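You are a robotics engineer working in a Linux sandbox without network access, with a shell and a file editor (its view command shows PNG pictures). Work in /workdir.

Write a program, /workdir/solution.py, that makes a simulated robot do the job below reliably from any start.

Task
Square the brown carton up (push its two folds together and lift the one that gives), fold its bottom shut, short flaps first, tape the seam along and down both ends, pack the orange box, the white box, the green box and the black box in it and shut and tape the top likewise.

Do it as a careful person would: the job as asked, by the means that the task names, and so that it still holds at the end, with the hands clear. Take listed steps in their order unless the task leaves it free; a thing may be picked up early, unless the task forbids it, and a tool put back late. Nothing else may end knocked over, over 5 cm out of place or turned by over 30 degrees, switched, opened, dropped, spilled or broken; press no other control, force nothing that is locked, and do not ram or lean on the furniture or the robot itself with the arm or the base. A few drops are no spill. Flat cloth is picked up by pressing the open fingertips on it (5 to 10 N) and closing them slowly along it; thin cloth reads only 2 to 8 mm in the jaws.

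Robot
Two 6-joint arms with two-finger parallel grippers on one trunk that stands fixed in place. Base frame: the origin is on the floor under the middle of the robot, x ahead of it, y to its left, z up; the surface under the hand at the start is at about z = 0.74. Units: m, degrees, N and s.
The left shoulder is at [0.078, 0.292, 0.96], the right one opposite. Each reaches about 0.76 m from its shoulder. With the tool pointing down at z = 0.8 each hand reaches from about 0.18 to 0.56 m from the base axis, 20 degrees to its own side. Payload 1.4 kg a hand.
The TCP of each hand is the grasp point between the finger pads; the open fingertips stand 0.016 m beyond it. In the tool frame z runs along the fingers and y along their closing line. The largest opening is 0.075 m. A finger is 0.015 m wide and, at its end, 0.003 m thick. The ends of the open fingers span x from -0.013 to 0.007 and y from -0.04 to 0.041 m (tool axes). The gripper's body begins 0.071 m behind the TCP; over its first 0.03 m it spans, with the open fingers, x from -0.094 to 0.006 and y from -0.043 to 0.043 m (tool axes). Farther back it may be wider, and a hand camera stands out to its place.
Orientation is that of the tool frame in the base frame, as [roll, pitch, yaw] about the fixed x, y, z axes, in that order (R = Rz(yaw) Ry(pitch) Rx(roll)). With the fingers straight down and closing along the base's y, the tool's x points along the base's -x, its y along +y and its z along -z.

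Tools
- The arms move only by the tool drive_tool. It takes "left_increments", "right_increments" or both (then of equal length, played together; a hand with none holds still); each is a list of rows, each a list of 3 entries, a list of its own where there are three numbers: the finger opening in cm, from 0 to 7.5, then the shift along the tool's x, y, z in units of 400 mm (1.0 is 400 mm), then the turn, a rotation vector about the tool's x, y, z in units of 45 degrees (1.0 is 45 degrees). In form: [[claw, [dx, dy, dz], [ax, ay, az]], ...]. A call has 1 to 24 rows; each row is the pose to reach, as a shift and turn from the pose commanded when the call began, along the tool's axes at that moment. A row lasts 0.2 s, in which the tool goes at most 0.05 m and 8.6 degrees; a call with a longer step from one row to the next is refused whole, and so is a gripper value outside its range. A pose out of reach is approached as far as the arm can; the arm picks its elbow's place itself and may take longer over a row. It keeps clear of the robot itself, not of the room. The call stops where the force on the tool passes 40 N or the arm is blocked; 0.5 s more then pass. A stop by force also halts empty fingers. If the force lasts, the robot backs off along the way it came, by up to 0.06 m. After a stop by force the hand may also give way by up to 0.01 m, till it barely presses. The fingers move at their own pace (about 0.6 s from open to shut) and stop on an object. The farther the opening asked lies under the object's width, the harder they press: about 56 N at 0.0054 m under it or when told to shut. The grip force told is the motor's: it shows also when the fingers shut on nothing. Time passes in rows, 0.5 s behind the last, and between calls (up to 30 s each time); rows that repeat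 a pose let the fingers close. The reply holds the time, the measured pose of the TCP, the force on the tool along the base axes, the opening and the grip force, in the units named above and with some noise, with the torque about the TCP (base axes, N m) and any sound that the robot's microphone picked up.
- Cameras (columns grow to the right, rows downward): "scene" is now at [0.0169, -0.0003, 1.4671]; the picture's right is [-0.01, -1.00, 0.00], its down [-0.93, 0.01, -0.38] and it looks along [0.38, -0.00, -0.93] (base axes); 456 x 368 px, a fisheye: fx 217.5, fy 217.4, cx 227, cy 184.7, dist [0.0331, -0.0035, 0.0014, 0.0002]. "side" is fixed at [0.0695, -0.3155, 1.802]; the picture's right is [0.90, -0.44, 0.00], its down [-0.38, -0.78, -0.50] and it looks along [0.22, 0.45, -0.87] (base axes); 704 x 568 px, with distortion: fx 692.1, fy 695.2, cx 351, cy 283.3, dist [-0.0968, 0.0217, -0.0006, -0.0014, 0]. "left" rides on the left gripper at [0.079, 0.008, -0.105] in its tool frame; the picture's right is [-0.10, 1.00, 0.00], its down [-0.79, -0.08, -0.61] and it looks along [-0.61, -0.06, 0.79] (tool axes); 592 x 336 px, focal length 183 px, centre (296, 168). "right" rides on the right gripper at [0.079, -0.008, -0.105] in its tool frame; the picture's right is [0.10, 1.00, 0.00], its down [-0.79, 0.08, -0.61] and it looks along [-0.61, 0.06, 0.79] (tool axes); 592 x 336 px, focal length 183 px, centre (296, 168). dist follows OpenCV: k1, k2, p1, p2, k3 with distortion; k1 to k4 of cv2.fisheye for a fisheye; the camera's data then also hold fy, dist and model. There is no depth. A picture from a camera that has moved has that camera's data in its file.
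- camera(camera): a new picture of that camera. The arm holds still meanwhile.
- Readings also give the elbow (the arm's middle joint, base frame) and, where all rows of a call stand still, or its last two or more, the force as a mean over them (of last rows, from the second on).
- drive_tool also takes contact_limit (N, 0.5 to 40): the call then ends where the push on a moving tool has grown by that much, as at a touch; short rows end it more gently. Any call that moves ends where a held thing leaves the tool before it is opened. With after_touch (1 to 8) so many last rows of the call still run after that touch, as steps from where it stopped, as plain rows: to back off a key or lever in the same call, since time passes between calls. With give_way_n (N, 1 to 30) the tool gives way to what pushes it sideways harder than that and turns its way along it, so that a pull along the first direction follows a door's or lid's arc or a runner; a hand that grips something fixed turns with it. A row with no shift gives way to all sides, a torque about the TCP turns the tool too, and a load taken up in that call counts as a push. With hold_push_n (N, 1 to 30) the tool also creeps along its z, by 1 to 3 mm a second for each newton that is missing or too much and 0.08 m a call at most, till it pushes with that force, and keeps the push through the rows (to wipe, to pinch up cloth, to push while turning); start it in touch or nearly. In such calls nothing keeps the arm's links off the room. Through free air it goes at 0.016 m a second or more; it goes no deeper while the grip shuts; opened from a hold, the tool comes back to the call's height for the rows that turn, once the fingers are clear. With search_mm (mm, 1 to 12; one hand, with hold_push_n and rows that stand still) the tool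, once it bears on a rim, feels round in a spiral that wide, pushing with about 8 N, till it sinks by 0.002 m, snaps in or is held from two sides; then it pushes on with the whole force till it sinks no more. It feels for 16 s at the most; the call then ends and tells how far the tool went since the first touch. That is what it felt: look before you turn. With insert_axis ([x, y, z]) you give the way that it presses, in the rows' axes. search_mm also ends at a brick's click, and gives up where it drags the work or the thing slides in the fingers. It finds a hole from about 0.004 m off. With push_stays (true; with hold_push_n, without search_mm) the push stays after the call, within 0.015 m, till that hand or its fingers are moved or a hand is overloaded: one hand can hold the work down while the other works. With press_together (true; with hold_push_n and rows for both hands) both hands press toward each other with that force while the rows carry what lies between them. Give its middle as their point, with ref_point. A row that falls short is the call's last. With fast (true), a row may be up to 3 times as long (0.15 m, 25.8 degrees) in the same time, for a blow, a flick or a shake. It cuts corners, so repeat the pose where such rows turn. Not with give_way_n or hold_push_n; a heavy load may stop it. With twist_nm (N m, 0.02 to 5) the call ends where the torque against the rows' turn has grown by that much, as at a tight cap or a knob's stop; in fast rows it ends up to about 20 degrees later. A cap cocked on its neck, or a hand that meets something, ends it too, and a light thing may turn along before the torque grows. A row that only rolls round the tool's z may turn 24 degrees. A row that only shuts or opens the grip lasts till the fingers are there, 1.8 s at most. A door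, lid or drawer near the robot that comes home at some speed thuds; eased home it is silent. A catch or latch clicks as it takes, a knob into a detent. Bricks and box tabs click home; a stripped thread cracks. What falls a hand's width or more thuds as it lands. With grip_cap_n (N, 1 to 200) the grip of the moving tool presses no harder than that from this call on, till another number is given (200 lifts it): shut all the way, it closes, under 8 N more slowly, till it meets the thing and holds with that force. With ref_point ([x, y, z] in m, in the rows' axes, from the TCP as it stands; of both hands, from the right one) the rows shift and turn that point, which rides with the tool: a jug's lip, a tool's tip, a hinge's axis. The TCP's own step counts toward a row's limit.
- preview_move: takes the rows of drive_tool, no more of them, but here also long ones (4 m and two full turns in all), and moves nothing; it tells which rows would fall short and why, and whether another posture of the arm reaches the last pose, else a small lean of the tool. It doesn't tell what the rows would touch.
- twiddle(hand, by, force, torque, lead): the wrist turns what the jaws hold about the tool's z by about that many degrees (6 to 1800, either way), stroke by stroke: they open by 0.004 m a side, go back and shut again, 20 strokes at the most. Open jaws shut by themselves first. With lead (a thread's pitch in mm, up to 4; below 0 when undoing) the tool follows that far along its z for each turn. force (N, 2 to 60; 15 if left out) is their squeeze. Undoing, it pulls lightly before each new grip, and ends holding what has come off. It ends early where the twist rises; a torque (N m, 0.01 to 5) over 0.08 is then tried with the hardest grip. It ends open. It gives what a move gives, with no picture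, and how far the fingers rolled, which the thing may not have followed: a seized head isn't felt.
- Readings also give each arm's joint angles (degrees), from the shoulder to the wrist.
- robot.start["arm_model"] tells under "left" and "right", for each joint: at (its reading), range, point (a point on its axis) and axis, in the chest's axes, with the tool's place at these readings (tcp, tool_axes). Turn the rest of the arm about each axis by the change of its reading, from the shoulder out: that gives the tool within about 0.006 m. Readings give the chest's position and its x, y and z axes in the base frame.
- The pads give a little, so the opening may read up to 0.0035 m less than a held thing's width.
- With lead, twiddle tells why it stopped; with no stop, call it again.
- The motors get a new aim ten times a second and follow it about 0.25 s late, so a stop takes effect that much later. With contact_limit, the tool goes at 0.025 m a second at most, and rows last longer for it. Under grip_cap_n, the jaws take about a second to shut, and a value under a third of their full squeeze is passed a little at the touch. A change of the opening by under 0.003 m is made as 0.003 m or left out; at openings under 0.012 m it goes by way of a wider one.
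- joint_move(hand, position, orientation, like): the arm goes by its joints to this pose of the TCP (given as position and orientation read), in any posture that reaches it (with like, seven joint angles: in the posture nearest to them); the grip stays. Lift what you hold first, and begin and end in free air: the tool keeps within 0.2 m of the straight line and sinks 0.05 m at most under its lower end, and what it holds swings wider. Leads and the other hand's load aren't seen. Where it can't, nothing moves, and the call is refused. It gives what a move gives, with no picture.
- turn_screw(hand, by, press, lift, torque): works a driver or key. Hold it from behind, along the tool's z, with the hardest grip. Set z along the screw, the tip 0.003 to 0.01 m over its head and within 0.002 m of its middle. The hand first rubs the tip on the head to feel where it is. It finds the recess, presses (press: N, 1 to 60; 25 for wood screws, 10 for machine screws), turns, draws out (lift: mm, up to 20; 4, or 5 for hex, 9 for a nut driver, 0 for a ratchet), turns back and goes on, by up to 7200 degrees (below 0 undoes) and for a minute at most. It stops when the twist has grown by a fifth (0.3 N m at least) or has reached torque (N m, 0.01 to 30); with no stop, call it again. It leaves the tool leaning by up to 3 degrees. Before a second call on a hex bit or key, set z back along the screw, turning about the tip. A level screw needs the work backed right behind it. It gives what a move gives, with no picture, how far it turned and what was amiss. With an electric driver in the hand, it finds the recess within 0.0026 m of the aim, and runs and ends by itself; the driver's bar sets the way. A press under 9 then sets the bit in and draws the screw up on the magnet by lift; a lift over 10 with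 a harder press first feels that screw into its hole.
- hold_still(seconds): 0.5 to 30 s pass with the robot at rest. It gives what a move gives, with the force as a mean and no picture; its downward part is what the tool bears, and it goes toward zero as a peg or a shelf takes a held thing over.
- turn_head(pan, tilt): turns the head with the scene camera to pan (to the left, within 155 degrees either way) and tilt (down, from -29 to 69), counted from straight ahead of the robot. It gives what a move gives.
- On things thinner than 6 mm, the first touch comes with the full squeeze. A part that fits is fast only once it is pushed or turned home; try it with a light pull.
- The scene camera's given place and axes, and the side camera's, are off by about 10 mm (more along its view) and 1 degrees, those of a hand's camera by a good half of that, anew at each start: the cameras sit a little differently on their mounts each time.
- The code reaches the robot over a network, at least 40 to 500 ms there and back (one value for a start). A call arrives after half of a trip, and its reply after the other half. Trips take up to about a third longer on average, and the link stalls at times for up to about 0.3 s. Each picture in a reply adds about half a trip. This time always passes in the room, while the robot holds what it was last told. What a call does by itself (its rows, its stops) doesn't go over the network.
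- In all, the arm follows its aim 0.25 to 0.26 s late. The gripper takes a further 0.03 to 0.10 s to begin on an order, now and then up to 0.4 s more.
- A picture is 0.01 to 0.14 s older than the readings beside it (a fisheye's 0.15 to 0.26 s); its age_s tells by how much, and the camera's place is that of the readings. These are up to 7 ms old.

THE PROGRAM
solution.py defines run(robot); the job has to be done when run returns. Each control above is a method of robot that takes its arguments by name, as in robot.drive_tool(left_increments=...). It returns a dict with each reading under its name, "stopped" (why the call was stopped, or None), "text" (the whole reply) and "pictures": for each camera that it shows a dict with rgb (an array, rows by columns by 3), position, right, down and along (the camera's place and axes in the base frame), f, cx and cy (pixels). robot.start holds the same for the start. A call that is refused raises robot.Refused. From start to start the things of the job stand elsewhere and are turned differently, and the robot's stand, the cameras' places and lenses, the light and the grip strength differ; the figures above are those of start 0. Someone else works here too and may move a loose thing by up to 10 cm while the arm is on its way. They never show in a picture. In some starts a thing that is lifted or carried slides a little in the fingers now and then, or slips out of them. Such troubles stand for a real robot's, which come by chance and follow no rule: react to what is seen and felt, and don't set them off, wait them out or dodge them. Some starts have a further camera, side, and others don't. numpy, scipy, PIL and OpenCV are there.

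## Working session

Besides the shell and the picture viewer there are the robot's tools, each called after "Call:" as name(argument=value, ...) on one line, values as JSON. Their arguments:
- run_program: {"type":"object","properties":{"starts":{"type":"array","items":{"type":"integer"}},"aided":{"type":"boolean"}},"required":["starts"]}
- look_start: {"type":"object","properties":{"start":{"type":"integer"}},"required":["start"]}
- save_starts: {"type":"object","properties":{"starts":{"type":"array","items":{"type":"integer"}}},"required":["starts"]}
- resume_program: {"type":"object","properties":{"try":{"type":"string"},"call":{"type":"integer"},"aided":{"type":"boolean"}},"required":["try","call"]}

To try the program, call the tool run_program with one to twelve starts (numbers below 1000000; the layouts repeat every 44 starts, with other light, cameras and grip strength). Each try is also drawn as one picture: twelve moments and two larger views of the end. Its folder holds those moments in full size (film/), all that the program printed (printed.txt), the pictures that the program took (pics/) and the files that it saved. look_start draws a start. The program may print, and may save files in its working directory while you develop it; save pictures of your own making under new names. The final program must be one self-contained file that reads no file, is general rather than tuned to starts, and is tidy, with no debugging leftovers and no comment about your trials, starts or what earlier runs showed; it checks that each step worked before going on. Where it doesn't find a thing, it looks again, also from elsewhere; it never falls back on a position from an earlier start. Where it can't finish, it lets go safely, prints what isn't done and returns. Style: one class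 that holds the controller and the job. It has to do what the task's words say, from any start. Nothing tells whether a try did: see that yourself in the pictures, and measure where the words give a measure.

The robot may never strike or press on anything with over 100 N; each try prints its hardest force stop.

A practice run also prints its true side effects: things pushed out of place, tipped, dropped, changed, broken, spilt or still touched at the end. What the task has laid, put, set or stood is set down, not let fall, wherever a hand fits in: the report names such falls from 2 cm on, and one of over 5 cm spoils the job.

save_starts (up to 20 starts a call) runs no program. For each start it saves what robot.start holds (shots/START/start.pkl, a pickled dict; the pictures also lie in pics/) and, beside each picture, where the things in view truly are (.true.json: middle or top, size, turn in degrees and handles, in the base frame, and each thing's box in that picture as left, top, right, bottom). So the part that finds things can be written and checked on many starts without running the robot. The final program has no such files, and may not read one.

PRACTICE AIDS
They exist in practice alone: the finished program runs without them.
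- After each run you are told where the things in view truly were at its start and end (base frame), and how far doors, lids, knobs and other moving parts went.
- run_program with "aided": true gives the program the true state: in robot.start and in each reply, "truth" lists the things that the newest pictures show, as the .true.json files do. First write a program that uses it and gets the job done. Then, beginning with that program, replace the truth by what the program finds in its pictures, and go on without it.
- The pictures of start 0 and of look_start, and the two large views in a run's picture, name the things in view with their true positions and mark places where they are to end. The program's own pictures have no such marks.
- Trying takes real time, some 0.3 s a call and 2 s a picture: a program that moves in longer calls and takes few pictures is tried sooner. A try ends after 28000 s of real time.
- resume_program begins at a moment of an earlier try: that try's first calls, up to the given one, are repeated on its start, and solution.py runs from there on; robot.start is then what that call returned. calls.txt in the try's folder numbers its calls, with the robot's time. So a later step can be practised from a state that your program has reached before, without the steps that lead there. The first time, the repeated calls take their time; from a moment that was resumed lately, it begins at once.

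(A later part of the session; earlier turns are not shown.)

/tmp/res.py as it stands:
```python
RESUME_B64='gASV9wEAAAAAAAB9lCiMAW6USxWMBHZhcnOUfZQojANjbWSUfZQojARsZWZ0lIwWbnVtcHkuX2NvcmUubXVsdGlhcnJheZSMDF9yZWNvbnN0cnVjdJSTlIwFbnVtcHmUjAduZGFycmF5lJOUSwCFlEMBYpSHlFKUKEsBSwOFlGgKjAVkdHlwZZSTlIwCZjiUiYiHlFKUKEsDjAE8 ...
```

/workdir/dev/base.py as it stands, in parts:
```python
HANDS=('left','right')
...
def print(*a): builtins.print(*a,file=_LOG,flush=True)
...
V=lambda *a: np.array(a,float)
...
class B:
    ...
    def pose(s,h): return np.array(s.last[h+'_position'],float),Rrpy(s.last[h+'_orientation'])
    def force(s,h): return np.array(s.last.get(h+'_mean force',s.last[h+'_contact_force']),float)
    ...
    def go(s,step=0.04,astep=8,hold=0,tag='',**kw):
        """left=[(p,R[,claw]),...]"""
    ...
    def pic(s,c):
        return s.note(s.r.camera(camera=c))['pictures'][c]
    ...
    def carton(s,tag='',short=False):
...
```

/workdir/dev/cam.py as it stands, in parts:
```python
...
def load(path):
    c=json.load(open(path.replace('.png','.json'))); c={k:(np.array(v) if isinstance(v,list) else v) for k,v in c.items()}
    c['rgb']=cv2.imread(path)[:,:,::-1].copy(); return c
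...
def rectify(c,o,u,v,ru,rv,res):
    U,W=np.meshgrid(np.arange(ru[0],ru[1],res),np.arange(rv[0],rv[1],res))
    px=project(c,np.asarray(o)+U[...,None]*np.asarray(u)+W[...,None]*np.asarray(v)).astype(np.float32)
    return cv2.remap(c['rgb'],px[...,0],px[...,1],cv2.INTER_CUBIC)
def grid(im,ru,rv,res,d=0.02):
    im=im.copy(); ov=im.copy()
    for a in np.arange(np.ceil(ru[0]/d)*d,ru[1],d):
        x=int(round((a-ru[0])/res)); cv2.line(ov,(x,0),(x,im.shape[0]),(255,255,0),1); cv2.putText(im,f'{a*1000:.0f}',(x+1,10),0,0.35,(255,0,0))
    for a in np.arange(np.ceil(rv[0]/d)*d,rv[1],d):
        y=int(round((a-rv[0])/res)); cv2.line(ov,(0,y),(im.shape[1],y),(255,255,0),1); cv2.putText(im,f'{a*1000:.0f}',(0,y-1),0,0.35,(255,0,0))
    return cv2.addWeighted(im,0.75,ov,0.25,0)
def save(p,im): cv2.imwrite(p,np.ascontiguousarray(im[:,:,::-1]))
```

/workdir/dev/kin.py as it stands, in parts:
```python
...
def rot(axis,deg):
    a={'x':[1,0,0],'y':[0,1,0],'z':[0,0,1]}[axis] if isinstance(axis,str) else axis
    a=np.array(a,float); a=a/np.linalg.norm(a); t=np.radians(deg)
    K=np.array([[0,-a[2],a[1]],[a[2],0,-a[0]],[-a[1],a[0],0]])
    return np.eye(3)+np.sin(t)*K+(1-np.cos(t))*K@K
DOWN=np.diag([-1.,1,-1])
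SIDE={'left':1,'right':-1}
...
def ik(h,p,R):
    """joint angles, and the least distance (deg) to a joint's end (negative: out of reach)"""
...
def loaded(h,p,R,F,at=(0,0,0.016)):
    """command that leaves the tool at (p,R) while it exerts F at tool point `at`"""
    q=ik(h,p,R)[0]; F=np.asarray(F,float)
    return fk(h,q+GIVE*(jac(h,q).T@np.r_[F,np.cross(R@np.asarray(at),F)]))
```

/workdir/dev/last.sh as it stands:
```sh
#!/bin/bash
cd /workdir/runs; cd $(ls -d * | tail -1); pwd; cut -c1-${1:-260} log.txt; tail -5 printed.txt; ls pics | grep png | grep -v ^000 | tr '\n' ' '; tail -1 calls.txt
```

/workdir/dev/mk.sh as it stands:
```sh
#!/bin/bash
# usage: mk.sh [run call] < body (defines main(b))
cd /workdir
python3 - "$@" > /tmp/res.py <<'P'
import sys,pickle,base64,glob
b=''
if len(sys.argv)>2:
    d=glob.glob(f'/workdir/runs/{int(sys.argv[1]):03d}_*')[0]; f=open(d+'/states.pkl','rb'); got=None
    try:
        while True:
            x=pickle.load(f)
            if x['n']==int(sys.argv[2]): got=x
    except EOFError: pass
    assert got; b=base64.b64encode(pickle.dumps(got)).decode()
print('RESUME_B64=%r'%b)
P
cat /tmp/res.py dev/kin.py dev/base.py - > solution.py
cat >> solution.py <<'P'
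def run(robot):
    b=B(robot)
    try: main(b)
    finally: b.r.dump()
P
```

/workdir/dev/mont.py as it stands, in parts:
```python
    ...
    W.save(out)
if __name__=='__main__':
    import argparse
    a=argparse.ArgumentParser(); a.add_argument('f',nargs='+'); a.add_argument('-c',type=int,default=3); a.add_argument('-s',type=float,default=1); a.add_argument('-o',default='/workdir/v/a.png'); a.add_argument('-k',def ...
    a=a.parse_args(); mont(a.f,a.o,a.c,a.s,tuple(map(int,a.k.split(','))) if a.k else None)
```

Call:
resume_program(try="013_start26", call=21, aided=true)

```text
start 26: the program ran to its end; ended at 91 s after 20 calls; force stops 0; side effects: none; picture: runs/015_start26/film.png
truly, at the start (base frame, m): orange box middle [0.62, -0.148, 0.757], turned 109.0 degrees; brown carton inside top [0.333, 0.078, 0.808], turned -89.0 degrees; white box middle [0.574, 0.067, 0.757], turned -93.0 degrees; green box middle [0.615, 0.157, 0.757], turned -96.0 degrees; black box middle [0.54, 0.18, 0.757], turned -93.0 degrees; brown carton back bottom flap middle [0.295, -0.052, 0.75], turned to 0.0 degrees (shut 90.0, open 0.0); brown carton back wall middle [0.374, -0.051, 0.75], turned to 178.0 degrees (shut 90.0, open 0.0); brown carton front bottom flap middle [0.294, 0.078, 0.742], turned to 0.0 degrees (shut 90.0, open 0.0); brown carton left bottom flap middle [0.298, 0.108, 0.748], turned to 0.0 degrees (shut 90.0, open 0.0); red tape gun middle [0.409, 0.329, 0.769], turned 10.0 degrees; brown carton back top flap middle [0.453, -0.051, 0.75], turned to 0.0 degrees (shut 90.0, open 0.0); brown carton left wall middle [0.373, 0.109, 0.748], turned to 2.0 degrees (shut 90.0, open 0.0); brown carton left top flap middle [0.447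, 0.109, 0.748], turned to 0.0 degrees (shut 90.0, open 0.0); brown carton front top flap middle [0.452, 0.079, 0.742], turned to 0.0 degrees (shut 90.0, open 0.0); white guide roller middle [0.405, 0.485, 0.762], turned -90.0 degrees; roll hub middle [0.29, 0.505, 0.756], turned -90.0 degrees
truly, at the end (base frame, m): brown carton middle [0.382, 0.08, 0.742], turned -91.0 degrees; orange box middle [0.62, -0.148, 0.757], turned 109.0 degrees; white box middle [0.574, 0.067, 0.757], turned -93.0 degrees; green box middle [0.615, 0.157, 0.757], turned -96.0 degrees; black box middle [0.54, 0.18, 0.757], turned -93.0 degrees; brown carton right wall middle [0.38, -0.025, 0.808], turned to 82.7 degrees (shut 90.0, open 0.0); brown carton right bottom flap middle [0.305, -0.023, 0.808], turned to -0.0 degrees (shut 90.0, open 0.0); brown carton right top flap middle [0.455, -0.026, 0.808], turned to -0.0 degrees (shut 90.0, open 0.0); brown carton back wall middle [0.382, 0.064, 0.874], turned to 97.3 degrees (shut 90.0, open 0.0); brown carton back bottom flap middle [0.303, 0.066, 0.874], turned to 0.0 degrees (shut 90.0, open 0.0); brown carton back top flap middle [0.461, 0.063, 0.875], turned to -0.9 degrees (shut 90.0, open 0.0); red tape gun middle [0.409, 0.329, 0.769], turned 10.0 degrees; brown carton left wall middle [0.384, 0.169, 0.808], turned to 82.7 degrees (shut 90.0, open 0.0); brown carton front bottom flap middle [0.303, 0.082, 0.742], turned to 0.1 degrees (shut 90.0, open 0.0); brown carton left bottom flap middle [0.309, 0.17, 0.808], turned to -0.0 degrees (shut 90.0, open 0.0); brown carton left top flap middle [0.459, 0.167, 0.808], turned to 1.0 degrees (shut 90.0, open 0.0)
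truly, parts that move: brown carton back bottom flap turns from 90 (shut) to 0 (open) degrees: 0 at the start, 0 to 0 on the way, 0 at the end; brown carton back wall turns from 90 (shut) to 0 (open) degrees: 178 at the start, 45.2 to 178 on the way, 97.3 at the end; brown carton front bottom flap turns from 90 (shut) to 0 (open) degrees: 0 at the start, 0 to 0.1 on the way, 0.1 at the end; brown carton left bottom flap turns from 90 (shut) to 0 (open) degrees: 0 at the start, 0 to 0 on the way, -0 at the end; brown carton back top flap turns from 90 (shut) to 0 (open) degrees: 0 at the start, -0.9 to 0 on the way, -0.9 at the end; brown carton left wall turns from 90 (shut) to 0 (open) degrees: 2 at the start, 2 to 134.8 on the way, 82.7 at the end; brown carton left top flap turns from 90 (shut) to 0 (open) degrees: 0 at the start, 0 to 8.2 on the way, 1 at the end; brown carton front top flap turns from 90 (shut) to 0 (open) degrees: 0 at the start, 0 to 0.1 on the way, 0.1 at the end
```

```bash
cd /workdir; dev/last.sh 200
```

```text
/workdir/runs/015_start26
#23  r [ 0.3767 -0.0035  0.8877] err [-1.9 -7.6  5.7] [-0.9  0.3  0.4] F [  0.  -11.3  14.7] w 0.0 41.1  
  TRUE 100 left wall=95[0.383, 0.182, 0.809] right wall=95[0.38, -0.011, 0.809] back wall=85[0.381, 0.091, 0.875]
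#24  l [0.3799 0.2065 0.7593] err [ 3.9  5.7 -5.2] [ 1.8 -0.1  1.4] F [ 0.9  6.9 -3.4] w 0.0 40.6  
#24  r [0.3776 0.0224 0.882 ] err [-1.   3.7  9.5] [1.6 0.3 0.3] F [-1.5 -4.1 12.6] w 0.0 40.5  
  TRUE 108 left wall=111[0.384, 0.195, 0.816] right wall=111[0.38, 0.002, 0.806] back wall=69[0.382, 0.119, 0.875]
#25  l [0.3754 0.2518 0.8723] err [-0.6  1.  -2.2] [0.8 0.1 0.1] F [ 0.7  0.1 -1.3] w 0.0 41.3  
#25  r [0.3785 0.0312 0.8611] err [-0.1  0.2  0.1] [-0.2 -0.4  0.4] F [-0.9 -2.1  0.8] w 0.0 40.8  
  TRUE 116 right wall=117[0.38, 0.012, 0.803] left wall=117[0.385, 0.205, 0.801] back wall=63[0.383, 0.138, 0.862]
#26  l [0.38   0.302  0.9307] err [ 4.   1.2 -3.8] [ 0.7 -0.7  0.5] F [ 2.   0.1 -0.9] w 0.0 40.4  
#27  r [0.3764 0.0419 0.8469] err [-2.  -0.4 -0. ] [-0.3 -0.   0.7] F [-3.9 -2.8  1.5] w 0.0 41.0  
  TRUE 125 right wall=125[0.38, 0.021, 0.798] back wall=55[0.384, 0.155, 0.852] left wall=125[0.385, 0.214, 0.796]
#28  r [0.3758 0.0519 0.8314] err [-2.3  0.2  1.3] [0.  0.1 0.8] F [-1.8 -2.3  1.9] w 0.0 41.1  
  TRUE 135 right wall=135[0.381, 0.03, 0.791] back wall=45[0.384, 0.172, 0.838] left wall=135[0.385, 0.222, 0.788]
#30  r [0.3772 0.0369 0.8396] err [ 1.2  3.  -2.1] [-0.1 -0.2 -0. ] F [ 2.4  0.5 -0.4] w 0.0 40.8  
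  TRUE 125 right wall=126[0.38, 0.022, 0.797] back wall=54[0.384, 0.157, 0.85] left wall=126[0.385, 0.215, 0.795]
#31  r [0.3768 0.0198 0.847 ] err [ 0.8  1.6 -3.8] [-0.6 -0.3 -0. ] F [2.5 2.1 0.3] w 0.0 40.5  
  TRUE 115 right wall=115[0.38, 0.011, 0.803] back wall=65[0.383, 0.135, 0.863] left wall=115[0.385, 0.204, 0.802]
#32  r [0.3773 0.0022 0.853 ] err [ 1.3  1.  -4. ] [-1.  -0.5 -0.1] F [3.9 1.8 0.6] w 0.0 40.9  
  TRUE 105 right wall=104[0.38, -0.001, 0.807] back wall=76[0.382, 0.111, 0.872] left wall=104[0.384, 0.192, 0.806]
#33  r [ 0.3786 -0.016   0.856 ] err [ 2.6  0.7 -4.1] [-1.3 -0.7 -0.2] F [ 1.9  0.3 -1.1] w 0.0 40.6  
  TRUE 95 right wall=93[0.38, -0.013, 0.809] back wall=87[0.382, 0.087, 0.875] left wall=93[0.384, 0.18, 0.809]
#34  r [ 0.3771 -0.0354  0.8565] err [ 1.1 -0.6 -3.6] [-1.3 -0.4 -0.2] F [2.3 1.6 0.2] w 0.0 41.1  
  TRUE 85 right wall=83[0.38, -0.025, 0.808] back wall=97[0.382, 0.064, 0.874] left wall=83[0.384, 0.169, 0.808]
#35  r [ 0.3769 -0.0539  0.8535] err [ 0.9 -1.2 -3.5] [-1.5  0.  -0.2] F [ 2.2  1.1 -0.4] w 0.0 41.2  
  TRUE 75 right wall=83[0.38, -0.025, 0.808] back wall=97[0.382, 0.064, 0.874] left wall=83[0.384, 0.169, 0.808]
  TRUE  right wall=83[0.38, -0.025, 0.808] back wall=97[0.382, 0.064, 0.874] left wall=83[0.384, 0.169, 0.808]
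  TRUE  right wall=83[0.38, -0.025, 0.808] back wall=97[0.382, 0.064, 0.874] left wall=83[0.384, 0.169, 0.808]
  TRUE  right wall=83[0.38, -0.025, 0.808] back wall=97[0.382, 0.064, 0.874] left wall=83[0.384, 0.169, 0.808]
031_side.png 040_side.png 051_side.png 054_side.png 057_side.png 41 91.2 s camera
```

```bash
cd /workdir
cat > /tmp/a.py <<'E'
import sys; sys.path.insert(0,'/workdir/dev')
from kin import *
def tool(roller,head,lean,beta,ug=-0.058):
    G=rot('z',head)@rot('y',lean)@np.array([[0,-1,0],[0,0,1],[-1,0,0.]])
    R=G@rot('y',-beta)@DOWN
    return np.array(roller)+G@(np.array([ug,-0.017,-0.005])-[0.1415,-0.0505,0]),R
for beta in (15,25,35):
  for (cx,cy,head) in [(0.38,0.1,0),(0.36,0.05,0),(0.36,0.05,-20),(0.36,0.0,-30),(0.33,0.0,-45)]:
    for lean in (0,15,30):
        out=[]
        for top in (0.83,0.895):
            for s,dz in [(-0.12,-0.04),(-0.1,0.04),(0.1,0.012),(0.15,-0.04),(0.15,0.03)]:
                c=np.array([cx,cy,top+dz])+rot('z',head)@[s,0,0]
                q,m=ik('left',*tool(c,head,lean,beta)); out.append(round(m))
        print(beta,cx,cy,head,lean,out,q.round())
E
python3 /tmp/a.py
```

```text
15 0.38 0.1 0 0 [-9, -6, 10, 12, 12, -9, -6, 10, 12, 12] [  4.  34.  66.  64.  16. 106.]
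15 0.38 0.1 0 15 [-5, -3, 11, 12, 4, -5, -3, 9, 6, -16] [  4.  63.  14. 104.  14. 105.]
15 0.38 0.1 0 30 [0, 2, -14, -35, -51, 0, 2, -27, -50, -73] [  3.  67.  14. 116.  14. 103.]
15 0.36 0.05 0 0 [-37, -35, -13, -10, -10, -37, -35, -13, -10, -10] [ 11.  24.  83.  37.  19. 128.]
15 0.36 0.05 0 15 [-41, -38, -14, -11, -11, -41, -38, -14, -11, -11] [ 10.  43.  51.  64.  16. 129.]
15 0.36 0.05 0 30 [-43, -39, -13, -9, -10, -43, -39, -13, -9, -33] [  9.  65.  14.  95.  13. 127.]
15 0.36 0.05 -20 0 [16, 4, 3, 2, -17, 6, -11, -12, -15, -29] [ 16.  64.  14. 117.  16.  75.]
15 0.36 0.05 -20 15 [12, -5, -33, -44, -61, -2, -20, -40, -59, -83] [ 16.  67.  14. 126.  16.  77.]
15 0.36 0.05 -20 30 [1, -16, -66, -105, -118, -11, -30, -83, -117, -136] [ 17.  71.  14. 135.  17.  80.]
15 0.36 0.0 -30 0 [12, -6, -22, -30, -47, -3, -20, -36, -45, -70] [ 24.  66.  14. 122.  16.  67.]
15 0.36 0.0 -30 15 [2, -15, -56, -93, -108, -11, -29, -76, -107, -128] [ 24.  69.  14. 130.  17.  71.]
15 0.36 0.0 -30 30 [-10, -27, -112, -153, -164, -22, -41, -128, -163, -180] [ 25.  73.  14. 138.  18.  75.]
15 0.33 0.0 -45 0 [-11, -28, -50, -62, -76, -24, -41, -57, -75, -96] [ 29.  69.  14. 142.  22.  43.]
15 0.33 0.0 -45 15 [-18, -34, -79, -117, -129, -30, -48, -96, -128, -147] [ 31.  71.  14. 146.  23.  53.]
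15 0.33 0.0 -45 30 [-27, -43, -129, -169, -179, -38, -58, -143, -178, -194] [ 32.  74.  14. 149.  24.  61.]
25 0.38 0.1 0 0 [1, 4, 16, 17, 17, 1, 4, 16, 17, 8] [  5.  37.  53.  80.  25. 101.]
25 0.38 0.1 0 15 [7, 8, 7, 3, -17, 7, 8, -10, -17, -40] [  4.  61.  14. 111.  24. 100.]
25 0.38 0.1 0 30 [12, 9, -28, -61, -79, 12, -5, -48, -77, -102] [  4.  66.  14. 123.  23.  98.]
25 0.36 0.05 0 0 [-26, -23, -1, 2, 2, -26, -23, -1, 2, 2] [ 12.  28.  68.  60.  27. 116.]
25 0.36 0.05 0 15 [-23, -19, 1, 3, 3, -23, -19, 1, 3, -13] [ 10.  59.  14. 100.  24. 115.]
25 0.36 0.05 0 30 [-17, -14, -9, -33, -52, -17, -14, -22, -50, -77] [  9.  65.  14. 112.  22. 112.]
25 0.36 0.05 -20 0 [24, 8, 6, 5, -19, 10, -7, -11, -15, -30] [ 16.  61.  14. 114.  25.  81.]
25 0.36 0.05 -20 15 [14, -4, -30, -52, -72, 0, -18, -44, -70, -97] [ 17.  64.  14. 124.  26.  83.]
25 0.36 0.05 -20 30 [1, -17, -83, -120, -135, -12, -31, -103, -134, -156] [ 17.  69.  14. 133.  27.  84.]
25 0.36 0.0 -30 0 [19, 1, -15, -25, -46, 4, -14, -29, -45, -73] [ 24.  63.  14. 116.  26.  76.]
25 0.36 0.0 -30 15 [6, -12, -64, -98, -117, -8, -27, -88, -115, -140] [ 25.  66.  14. 125.  27.  79.]
25 0.36 0.0 -30 30 [-9, -27, -127, -166, -180, -21, -43, -146, -178, -199] [ 25.  70.  14. 134.  28.  81.]
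25 0.33 0.0 -45 0 [-4, -21, -39, -53, -72, -18, -35, -47, -71, -97] [ 30.  65.  14. 131.  29.  57.]
25 0.33 0.0 -45 15 [-12, -30, -85, -119, -135, -25, -45, -106, -134, -157] [ 31.  68.  14. 137.  31.  64.]
25 0.33 0.0 -45 30 [-24, -43, -142, -180, -193, -36, -62, -160, -192, -211] [ 32.  72.  14. 143.  33.  70.]
35 0.38 0.1 0 0 [3, 6, 17, 18, 15, 3, 6, 12, 17, -4] [  6.  42.  38.  92.  35. 100.]
35 0.38 0.1 0 15 [9, 11, -4, -14, -32, 9, 1, -27, -30, -63] [  5.  59.  14. 115.  34.  99.]
35 0.38 0.1 0 30 [14, 0, -49, -82, -102, 5, -15, -74, -101, -127] [  4.  65.  14. 126.  33.  97.]
35 0.36 0.05 0 0 [-20, -16, 4, 7, 7, -20, -16, 4, 7, 7] [ 13.  33.  54.  76.  37. 111.]
35 0.36 0.05 0 15 [-13, -10, 7, 9, -13, -13, -10, -7, -13, -42] [ 11.  58.  14. 107.  34. 109.]
35 0.36 0.05 0 30 [-5, -3, -28, -61, -82, -5, -3, -54, -80, -108] [ 10.  64.  14. 119.  31. 106.]
35 0.36 0.05 -20 0 [26, 8, 5, 5, -19, 10, -7, -14, -18, -40] [ 17.  58.  14. 113.  35.  85.]
35 0.36 0.05 -20 15 [14, -5, -32, -62, -85, -1, -20, -60, -83, -113] [ 17.  62.  14. 122.  36.  86.]
35 0.36 0.05 -20 30 [-1, -20, -101, -136, -154, -14, -35, -123, -152, -176] [ 18.  67.  14. 132.  36.  87.]
35 0.36 0.0 -30 0 [21, 3, -17, -26, -51, 6, -12, -29, -49, -81] [ 25.  60.  14. 113.  35.  81.]
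35 0.36 0.0 -30 15 [7, -12, -76, -107, -128, -7, -28, -102, -126, -154] [ 26.  64.  14. 123.  36.  83.]
35 0.36 0.0 -30 30 [-10, -31, -144, -180, -197, -23, -58, -165, -196, -218] [ 26.  69.  14. 132.  37.  84.]
35 0.33 0.0 -45 0 [2, -16, -33, -48, -72, -13, -31, -51, -70, -100] [ 30.  62.  14. 124.  38.  66.]
35 0.33 0.0 -45 15 [-9, -27, -92, -123, -143, -22, -44, -117, -142, -168] [ 32.  65.  14. 132.  40.  70.]
35 0.33 0.0 -45 30 [-23, -45, -156, -192, -208, -36, -65, -176, -206, -228] [ 33.  69.  14. 139.  42.  75.]
```

```bash
cd /workdir; cat > /tmp/a.py <<'E'
import sys; sys.path.insert(0,'/workdir/dev')
from kin import *; from cam import *
import glob
ims=[]
for st in (26,3,11,20):
    f=glob.glob(f'/workdir/shots/{st}/pics/*side.png')[0]; c=load(f)
    T=json.load(open(f.replace('.png','.true.json')))
    T=T if isinstance(T,list) else T.get('things',T)
    g=[t for t in T if 'gun' in t['name']][0]
    G=rot('z',g['yaw']); o=np.array(g['centre']); o[2]=0.79
    ru,rv=(-0.17,0.18),(-0.08,0.09)
    ims.append(grid(rectify(c,o,G[:,0],-G[:,1],ru,rv,0.0005),ru,rv,0.0005))
save('/workdir/v/a.png',np.vstack([np.hstack(ims[:2]),np.hstack(ims[2:])]))
print(g)
E
python3 /tmp/a.py; ls runs/007_start33/pics | tr '\n' ' '
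```

```text
026_side.json 026_side.png 030_side.json 030_side.png 033_side.json 033_side.png 038_right.json 038_right.png 043_right.json 043_right.png 048_right.json 048_right.png Traceback (most recent call last):
  File "/tmp/a.py", line 9, in <module>
    g=[t for t in T if 'gun' in t['name']][0]
      ~~~~~~~~~~~~~~~~~~~~~~~~~~~~~~~~~~~~^^^
IndexError: list index out of range
```

View /workdir/v/a.png

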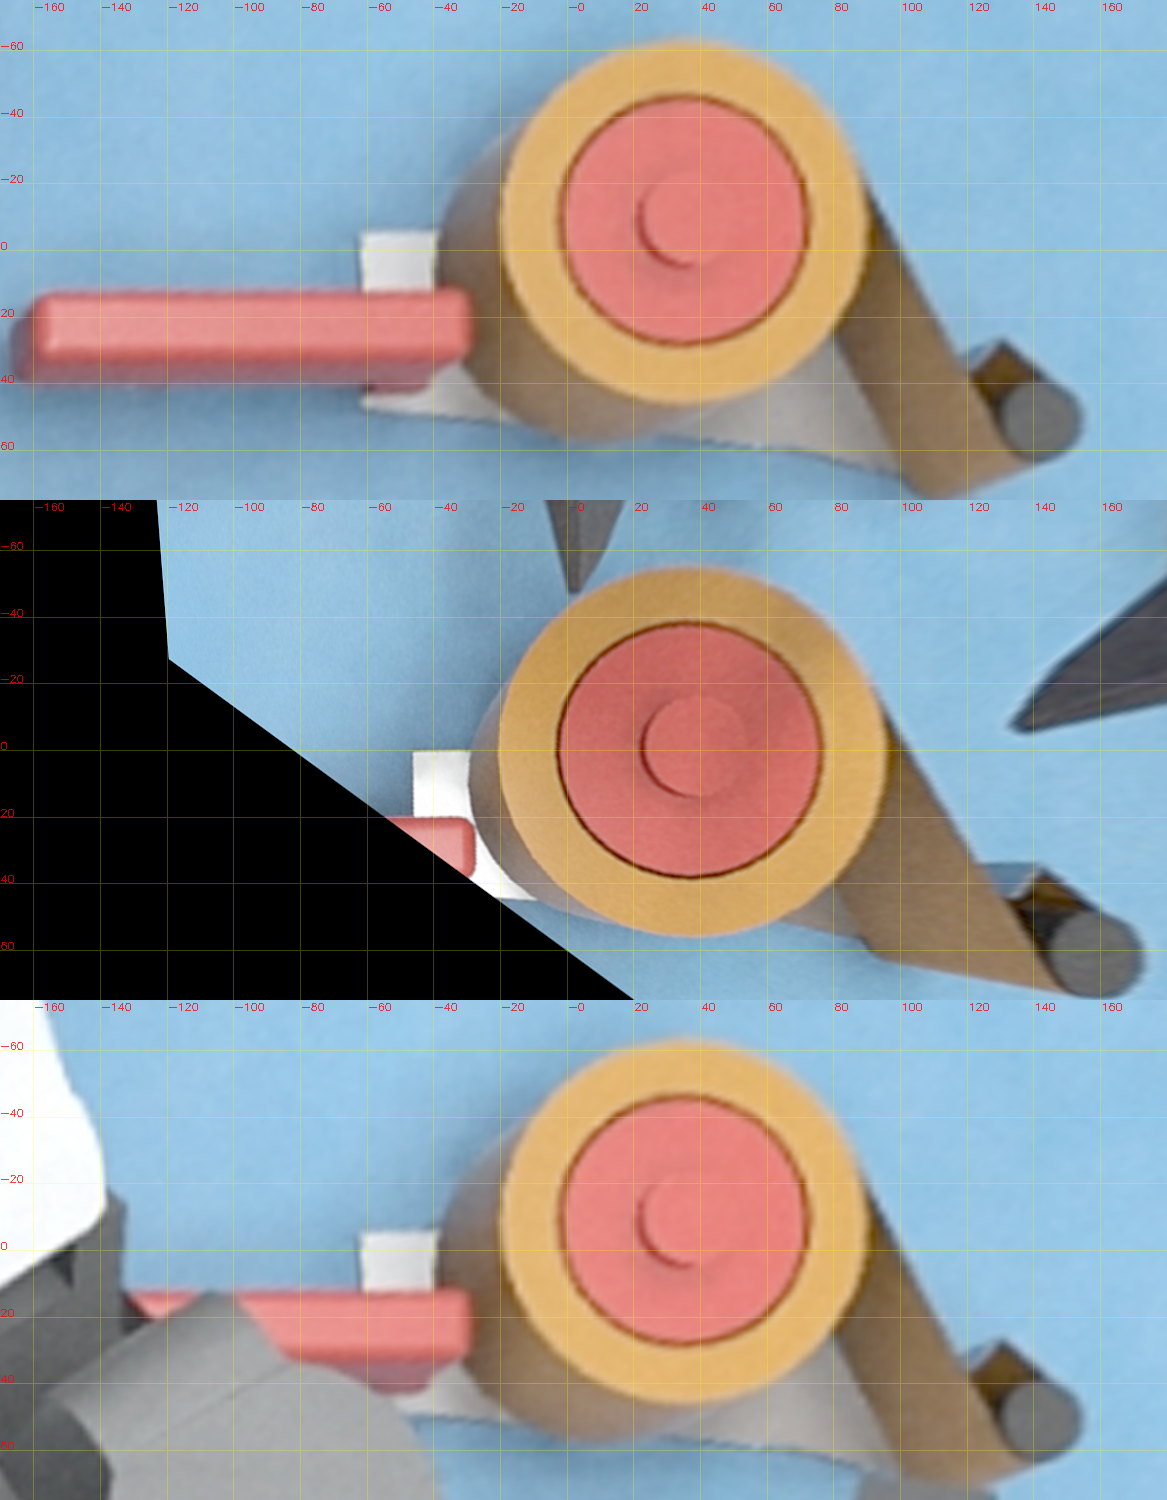

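```bash
cd /workdir; cat > /tmp/a.py <<'E'
import sys; sys.path.insert(0,'/workdir/dev')
from kin import *
for gam,roll in ((30,90),(45,90),(60,90),(45,0)):
  for half,y0 in ((0.095,0),(0.065,0),(0.065,0.1)):
    for x,z in ((0.32,0.81),(0.38,0.81),(0.44,0.81),(0.32,0.88),(0.38,0.88)):
        ok=[]
        for a in range(-60,121,5):
            m=[]
            for h,s in SIDE.items():
                R=rot('y',-a)@rot('x',-s*gam)@rot('z',s*roll)@DOWN
                p=np.array([x,y0+s*half,z])-R@[0,0,0.016]
                q,mm=ik(h,p,R); m.append(mm)
            if min(m)>4: ok.append(a)
        print(gam,roll,half,y0,x,z,(min(ok),max(ok),len(ok)*5-5) if ok else None)
E
python3 /tmp/a.py
```

```text
30 90 0.095 0 0.32 0.81 (-50, 45, 95)
30 90 0.095 0 0.38 0.81 (-40, 55, 95)
30 90 0.095 0 0.44 0.81 (-30, 65, 95)
30 90 0.095 0 0.32 0.88 (-40, 50, 90)
30 90 0.095 0 0.38 0.88 (-30, 65, 95)
30 90 0.065 0 0.32 0.81 (-50, 50, 55)
30 90 0.065 0 0.38 0.81 (-40, 55, 95)
30 90 0.065 0 0.44 0.81 (-30, 65, 95)
30 90 0.065 0 0.32 0.88 (-45, 55, 55)
30 90 0.065 0 0.38 0.88 (-35, 70, 105)
30 90 0.065 0.1 0.32 0.81 None
30 90 0.065 0.1 0.38 0.81 None
30 90 0.065 0.1 0.44 0.81 (50, 65, 15)
30 90 0.065 0.1 0.32 0.88 None
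30 90 0.065 0.1 0.38 0.88 (60, 70, 10)
45 90 0.095 0 0.32 0.81 (-60, 45, 105)
45 90 0.095 0 0.38 0.81 (-50, 55, 105)
45 90 0.095 0 0.44 0.81 (-40, 65, 105)
45 90 0.095 0 0.32 0.88 (-50, 50, 100)
45 90 0.095 0 0.38 0.88 (-40, 65, 105)
45 90 0.065 0 0.32 0.81 (-60, 45, 105)
45 90 0.065 0 0.38 0.81 (-50, 55, 105)
45 90 0.065 0 0.44 0.81 (-40, 65, 105)
45 90 0.065 0 0.32 0.88 (-55, 55, 110)
45 90 0.065 0 0.38 0.88 (-45, 65, 110)
45 90 0.065 0.1 0.32 0.81 None
45 90 0.065 0.1 0.38 0.81 (50, 60, 10)
45 90 0.065 0.1 0.44 0.81 (40, 70, 30)
45 90 0.065 0.1 0.32 0.88 (55, 55, 0)
45 90 0.065 0.1 0.38 0.88 (50, 70, 20)
60 90 0.095 0 0.32 0.81 (-60, 45, 105)
60 90 0.095 0 0.38 0.81 (-60, 60, 120)
60 90 0.095 0 0.44 0.81 (-45, 70, 115)
60 90 0.095 0 0.32 0.88 (-60, 60, 120)
60 90 0.095 0 0.38 0.88 (-50, 70, 120)
60 90 0.065 0 0.32 0.81 (-60, 45, 105)
60 90 0.065 0 0.38 0.81 (-60, 55, 115)
60 90 0.065 0 0.44 0.81 (-50, 70, 120)
60 90 0.065 0 0.32 0.88 (-60, 60, 120)
60 90 0.065 0 0.38 0.88 (-55, 70, 125)
60 90 0.065 0.1 0.32 0.81 None
60 90 0.065 0.1 0.38 0.81 (50, 55, 5)
60 90 0.065 0.1 0.44 0.81 (45, 70, 25)
60 90 0.065 0.1 0.32 0.88 (55, 60, 5)
60 90 0.065 0.1 0.38 0.88 (50, 70, 20)
45 0 0.095 0 0.32 0.81 (-55, 55, 110)
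45 0 0.095 0 0.38 0.81 (-40, 65, 105)
45 0 0.095 0 0.44 0.81 (-30, 70, 100)
45 0 0.095 0 0.32 0.88 (-45, 60, 105)
45 0 0.095 0 0.38 0.88 (-35, 75, 110)
45 0 0.065 0 0.32 0.81 (-55, 55, 110)
45 0 0.065 0 0.38 0.81 (-45, 65, 110)
45 0 0.065 0 0.44 0.81 (-30, 70, 100)
45 0 0.065 0 0.32 0.88 (-50, 65, 115)
45 0 0.065 0 0.38 0.88 (-35, 75, 110)
45 0 0.065 0.1 0.32 0.81 (-50, 50, 100)
45 0 0.065 0.1 0.38 0.81 (-35, 65, 100)
45 0 0.065 0.1 0.44 0.81 (-25, 70, 95)
45 0 0.065 0.1 0.32 0.88 (-40, 60, 100)
45 0 0.065 0.1 0.38 0.88 (-30, 75, 105)
```

```bash
cd /workdir; cat > dev/lay.py <<'E'
import sys; sys.path.insert(0,'/workdir/dev')
from kin import *; from cam import *
import glob
def truth(st):
    T={}
    for f in sorted(glob.glob(f'/workdir/shots/{st}/pics/*.true.json')):
        t=json.load(open(f)); t=t if isinstance(t,list) else t.get('things',t)
        for x in t: T[x['name']]=x
    return T
if __name__=='__main__':
    ims=[]
    for st in range(int(sys.argv[1]),int(sys.argv[2])):
        c=load(glob.glob(f'/workdir/shots/{st}/pics/*side.png')[0])
        ru,rv=(-0.6,0.56),(-0.84,-0.1)
        im=rectify(c,[0,0,0.745],[0,-1,0],[-1,0,0],ru,rv,0.003)
        P=lambda x,y:(int((-y-ru[0])/0.003),int((-x-rv[0])/0.003))
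        cv2.rectangle(im,P(0.22,0.2),P(0.48,-0.2),(255,255,0),1)
        for y in (0.3,-0.3): cv2.circle(im,P(0.06,y),int(0.48/0.003),(255,0,255),1)
        cv2.putText(im,str(st),(3,14),0,0.5,(255,0,0),2)
        ims.append(im)
    while len(ims)%4: ims.append(ims[0]*0)
    save('/workdir/v/a.png',np.vstack([np.hstack(ims[i:i+4]) for i in range(0,len(ims),4)]))
E
python3 dev/lay.py 0 24; cp v/a.png v/b.png; python3 dev/lay.py 24 44
```

```text
(no output)
```

View /workdir/v/b.png

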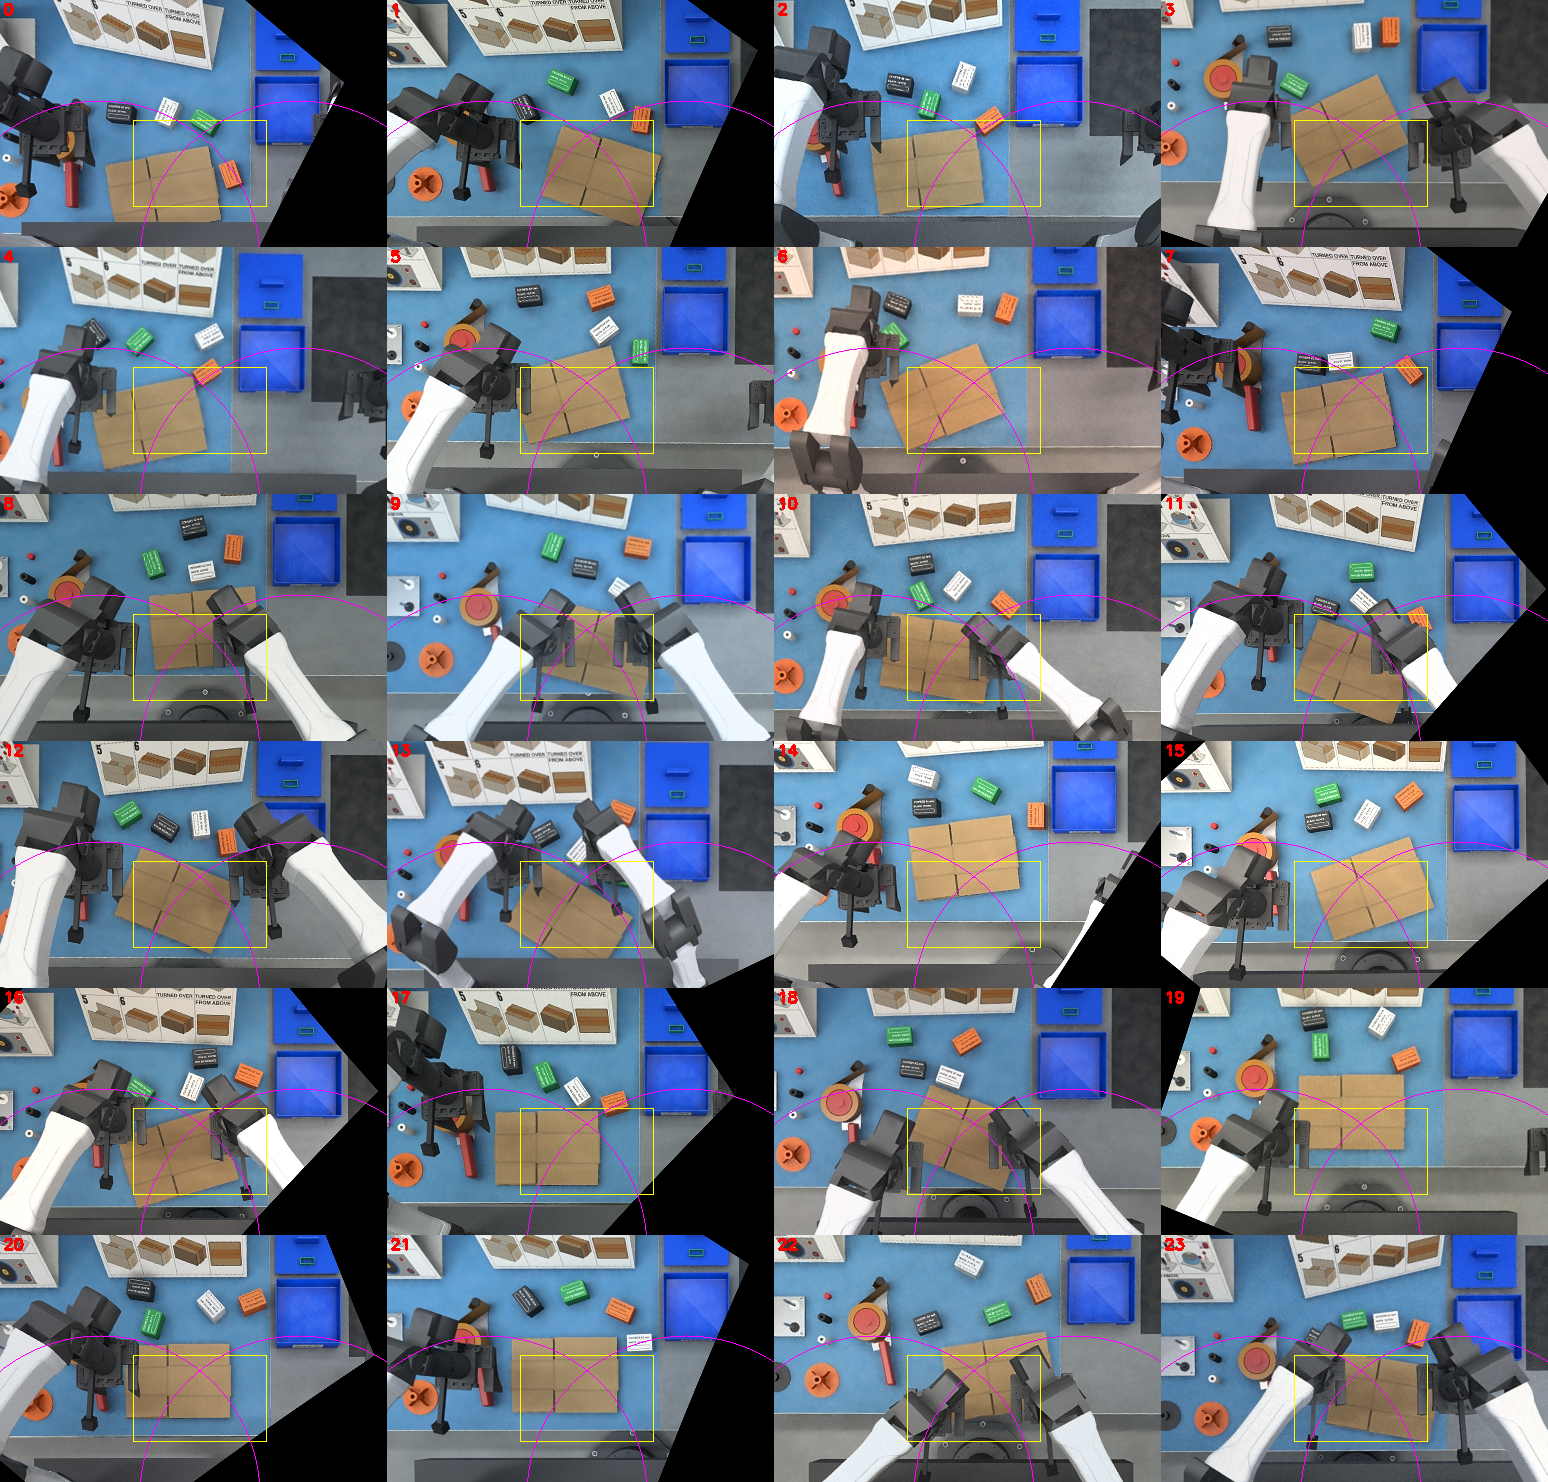

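```bash
cd /workdir
dev/mk.sh <<'E'
tip=lambda p,R:(np.array(p)-R@[-0.002,0,0.016],R)
def main(b):
    b.r.turn_head(pan=0,tilt=65)
    RL=rot('x',-25)@DOWN; RR=rot('x',25)@DOWN
    def pts(c,yaw,z,F=0):
        G=rot('z',yaw)
        return dict(left=loaded('left',*tip(V(*c,z)+G@[0,0.1,0],RL),[0,0,-F])+(0,),right=loaded('right',*tip(V(*c,z)+G@[0,-0.1,0],RR),[0,0,-F])+(0,))
    c=(0.373,0.014)
    b.go(**pts(c,1,0.90)); b.go(**pts(c,1,0.775),hold=1); b.pic('side'); b.carton(short=True)
    for z in (0.755,0.75,0.745,0.74,0.735):
        b.go(**pts(c,1,z,4),step=0.005,hold=2)
        if min(b.force(h)[2] for h in HANDS)>4: break
    b.carton(short=True)
    for k,(c,yaw) in enumerate([((0.373,-0.02),15),((0.36,-0.065),0)]):
        b.go(**pts(c,yaw,z,4),step=0.01,hold=2); b.carton()
    b.go(**pts(c,0,0.79),step=0.02); b.pic('side'); b.carton()
E
```

```text
(no output)
```

Call:
run_program(starts=[26], aided=true)

```text
start 26: the program ran to its end; ended at 16 s after 10 calls; force stops 0; side effects: none; picture: runs/016_start26/film.png
truly, at the start (base frame, m): orange box middle [0.62, -0.148, 0.757], turned 109.0 degrees; brown carton inside top [0.333, 0.078, 0.808], turned -89.0 degrees; white box middle [0.574, 0.067, 0.757], turned -93.0 degrees; green box middle [0.615, 0.157, 0.757], turned -96.0 degrees; black box middle [0.54, 0.18, 0.757], turned -93.0 degrees; brown carton back bottom flap middle [0.295, -0.052, 0.75], turned to 0.0 degrees (shut 90.0, open 0.0); brown carton back wall middle [0.374, -0.051, 0.75], turned to 178.0 degrees (shut 90.0, open 0.0); brown carton front bottom flap middle [0.294, 0.078, 0.742], turned to 0.0 degrees (shut 90.0, open 0.0); brown carton left bottom flap middle [0.298, 0.108, 0.748],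 turned to 0.0 degrees (shut 90.0, open 0.0); red tape gun middle [0.409, 0.329, 0.769], turned 10.0 degrees; brown carton back top flap middle [0.453, -0.051, 0.75], turned to 0.0 degrees (shut 90.0, open 0.0); brown carton left wall middle [0.373, 0.109, 0.748], turned to 2.0 degrees (shut 90.0, open 0.0); brown carton left top flap middle [0.447, 0.109, 0.748], turned to 0.0 degrees (shut 90.0, open 0.0); brown carton front top flap middle [0.452, 0.079, 0.742], turned to 0.0 degrees (shut 90.0, open 0.0); white guide roller middle [0.405, 0.485, 0.762], turned -90.0 degrees; roll hub middle [0.29, 0.505, 0.756], turned -90.0 degrees
truly, at the end (base frame, m): orange box middle [0.62, -0.148, 0.757], turned 109.0 degrees; brown carton inside top [0.323, 0.033, 0.808], turned -91.0 degrees; white box middle [0.574, 0.067, 0.757], turned -93.0 degrees; green box middle [0.615, 0.157, 0.757], turned -96.0 degrees; black box middle [0.54, 0.18, 0.757], turned -93.0 degrees; brown carton left wall middle [0.364, 0.062, 0.748], turned to 2.0 degrees (shut 90.0, open 0.0); brown carton right wall middle [0.36, -0.128, 0.744], turned to 2.0 degrees (shut 90.0, open 0.0); brown carton left bottom flap middle [0.289, 0.064, 0.748], turned to 0.0 degrees (shut 90.0, open 0.0); brown carton back wall middle [0.361, -0.098, 0.75], turned to 178.0 degrees (shut 90.0, open 0.0); brown carton front bottom flap middle [0.284, 0.034, 0.742], turned to 0.1 degrees (shut 90.0, open 0.0); brown carton left top flap middle [0.439, 0.061, 0.748], turned to 0.0 degrees (shut 90.0, open 0.0); brown carton front top flap middle [0.442, 0.031, 0.742], turned to 0.1 degrees (shut 90.0, open 0.0); brown carton right top flap middle [0.435, -0.129, 0.744], turned to 0.0 degrees (shut 90.0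, open 0.0); brown carton right bottom flap middle [0.285, -0.126, 0.744], turned to 0.0 degrees (shut 90.0, open 0.0); brown carton back top flap middle [0.439, -0.099, 0.75], turned to 0.0 degrees (shut 90.0, open 0.0); brown carton back bottom flap middle [0.282, -0.096, 0.75], turned to 0.0 degrees (shut 90.0, open 0.0)
truly, parts that move: brown carton back bottom flap turns from 90 (shut) to 0 (open) degrees: 0 at the start, 0 to 0 on the way, 0 at the end; brown carton back wall turns from 90 (shut) to 0 (open) degrees: 178 at the start, 178 to 178 on the way, 178 at the end; brown carton front bottom flap turns from 90 (shut) to 0 (open) degrees: 0 at the start, 0 to 0.1 on the way, 0.1 at the end; brown carton left bottom flap turns from 90 (shut) to 0 (open) degrees: 0 at the start, 0 to 0 on the way, 0 at the end; brown carton back top flap turns from 90 (shut) to 0 (open) degrees: 0 at the start, 0 to 0 on the way, 0 at the end; brown carton left wall turns from 90 (shut) to 0 (open) degrees: 2 at the start, 2 to 2 on the way, 2 at the end; brown carton left top flap turns from 90 (shut) to 0 (open) degrees: 0 at the start, 0 to 0 on the way, 0 at the end; brown carton front top flap turns from 90 (shut) to 0 (open) degrees: 0 at the start, 0 to 0.1 on the way, 0.1 at the end
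```

```bash
cd /workdir; dev/last.sh 330
```

```text
/workdir/runs/016_start26
#2  l [0.3646 0.1281 0.9125] err [-4.7  7.4 -2. ] [ 2.   0.4 -0.4] F [ 0.  -0.9  0.3] w 0.0 40.3  
#2  r [ 0.37   -0.0981  0.9136] err [-2.7 -5.4 -0.9] [-2.1  0.7 -1.2] F [-3.  -0.8 -0.6] w 0.0 39.5  
#3  l [0.3688 0.1235 0.791 ] err [-0.5  2.8  1.5] [ 0.7  0.1 -0.1] F [-0.5 -0.7  1.1] w 0.0 40.3  
#3  r [ 0.3727 -0.0949  0.7906] err [-0.  -2.2  1.1] [-0.5  0.4 -0.3] F [-0.1 -0.1  1.3] w 0.0 39.3  
  TRUE  left wall=2[0.373, 0.109, 0.748] back wall=178[0.374, -0.051, 0.75]
#5  l [0.3692 0.1236 0.768 ] err [-0.9 -1.8  2.6] [-0.4  0.1 -0.1] F [0.4 0.3 1.4] w 0.0 41.5  
#5  r [ 0.3723 -0.0967  0.7679] err [-1.   0.9  2.7] [ 0.4  0.3 -0.2] F [-0.1 -0.1  1.4] w 0.0 39.2  
#6  l [0.3688 0.1241 0.764 ] err [-1.3 -1.3  3.6] [-0.3  0.2 -0.1] F [0.1 0.6 4.2] w 0.0 40.4  
#6  r [ 0.3715 -0.0965  0.7645] err [-1.7  1.1  4.3] [ 0.4  0.5 -0.1] F [-0.3 -1.2  6.2] w 0.0 39.4  
  TRUE  left wall=2[0.373, 0.108, 0.75] back wall=178[0.374, -0.052, 0.749]
#7  l [0.3532 0.0953 0.7623] err [7.7 6.9 2. ] [ 1.5 -2.2 -0.2] F [ 3.8  8.2 13.3] w 0.0 40.7  
#7  r [ 0.3964 -0.1224  0.7658] err [-1.3  5.6  5.6] [ 1.6  0.5 -0.5] F [-2.8 -0.2  3.6] w 0.0 39.5  
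  TRUE  back B=0; back T=0; back wall=178[0.378, -0.062, 0.75]; front B=0; front T=0; inside[0.328, 0.065, 0.808] yaw -86.0 tilt None; left B=0; left T=0; left wall=2[0.365, 0.098, 0.748]
#8  l [0.3522 0.0549 0.7629] err [-5.8  7.8  3. ] [ 1.2  1.2 -0.5] F [-1.3  7.3  9.5] w 0.0 41.2  
#8  r [ 0.3665 -0.167   0.765 ] err [7.  9.2 4.3] [ 2.7 -0.8 -1.1] F [3.2 2.3 3.6] w 0.0 38.9  
  TRUE  back B=0; back T=0; back wall=178[0.361, -0.097, 0.75]; front B=0; front T=0; inside[0.323, 0.033, 0.808] yaw -91.0 tilt None; left B=0; left T=0; left wall=2[0.364, 0.063, 0.748]
#9  l [0.3602 0.0434 0.8015] err [ 2.2  1.6 -3. ] [ 0.3 -1.   0. ] F [ 0.1 -0.7 -1.3] w 0.0 41.1  
#9  r [ 0.3598 -0.1723  0.802 ] err [ 1.8 -0.5 -2.5] [-0.3 -0.7 -0.2] F [ 0.3 -0.4 -1.9] w 0.0 39.8  
  TRUE  back B=0; back T=0; back wall=178[0.361, -0.098, 0.75]; front B=0; front T=0; inside[0.323, 0.033, 0.808] yaw -91.0 tilt None; left B=0; left T=0; left wall=2[0.364, 0.062, 0.748]
004_side.png 012_side.png 10 15.3 s camera
```

```bash
cd /workdir
dev/mk.sh 16 10 <<'E'
tip=lambda p,R:(np.array(p)-R@[-0.002,0,0.016],R)
def main(b):
    ori=lambda s,lean,tilt,yaw:rot('z',yaw)@rot('y',-tilt)@rot('x',-s*lean)@DOWN
    def pts(c,yaw,half,z,F=0,lean=0,tilt=15):
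        G=rot('z',yaw)
        return {h:loaded(h,*tip(V(*c,z[h] if isinstance(z,dict) else z)+G@[0,s*half,0],ori(s,lean,tilt,yaw)),G@[0,-s*F,0])+(0,) for h,s in SIDE.items()}
    c=(0.362,-0.033); yaw=-1
    b.go(**pts(c,yaw,0.178,0.80)); b.go(**pts(c,yaw,0.178,0.757),hold=1)
    z={}
    for h in HANDS:
        b.go(**{h:pts(c,yaw,0.178,0.725)[h]},step=0.005,contact_limit=5)
        p,R=b.pose(h); z[h]=(p+R@[-0.002,0,0.016])[2]+0.003
    print(z)
    b.go(**pts(c,yaw,0.178,z),hold=1)
    b.go(**pts(c,yaw,0.162,z,8),step=0.006,hold=2); b.carton(short=True)
    up={h:z[h]+0.004 for h in z}
    b.go(**pts((0.37,-0.05),20,0.162,up,8),step=0.012,astep=4,hold=1); b.pic('side'); b.carton()
    b.go(**pts((0.36,-0.065),0,0.162,up,8),step=0.012,astep=4,hold=1); b.carton(short=True)
    b.go(**pts((0.36,-0.065),0,0.162,z,8,25,0),step=0.012,astep=4,hold=2); b.pic('side'); b.carton()
    x=0.36; yl=0.095; yr=-0.225
    RL=ori(1,25,0,0); RR=ori(-1,25,0,0)
    def arc(a,F,lift=0):
        t=np.radians(a)
        b.go(left=loaded('left',*tip([x,yl+0.003-F*0.00025,z['left']-0.001],RL),[0,-F,-1]),right=loaded('right',*tip([x,yr-0.003+F*0.00025+0.13*(1-np.cos(t)),z['right']+lift+0.13*np.sin(t)-0.004*(a>0)],RR),[0,F,F*(lift+0.13*np.sin(t))/(0.19+0.13*np.cos(t))]),step=0.008,astep=3,hold=2)
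        b.carton(a,short=True)
    arc(0,15); arc(0,15,0.015); arc(0,15,0.03); arc(0,20,0.03); arc(0,25,0.03);
E
```

```text
(no output)
```

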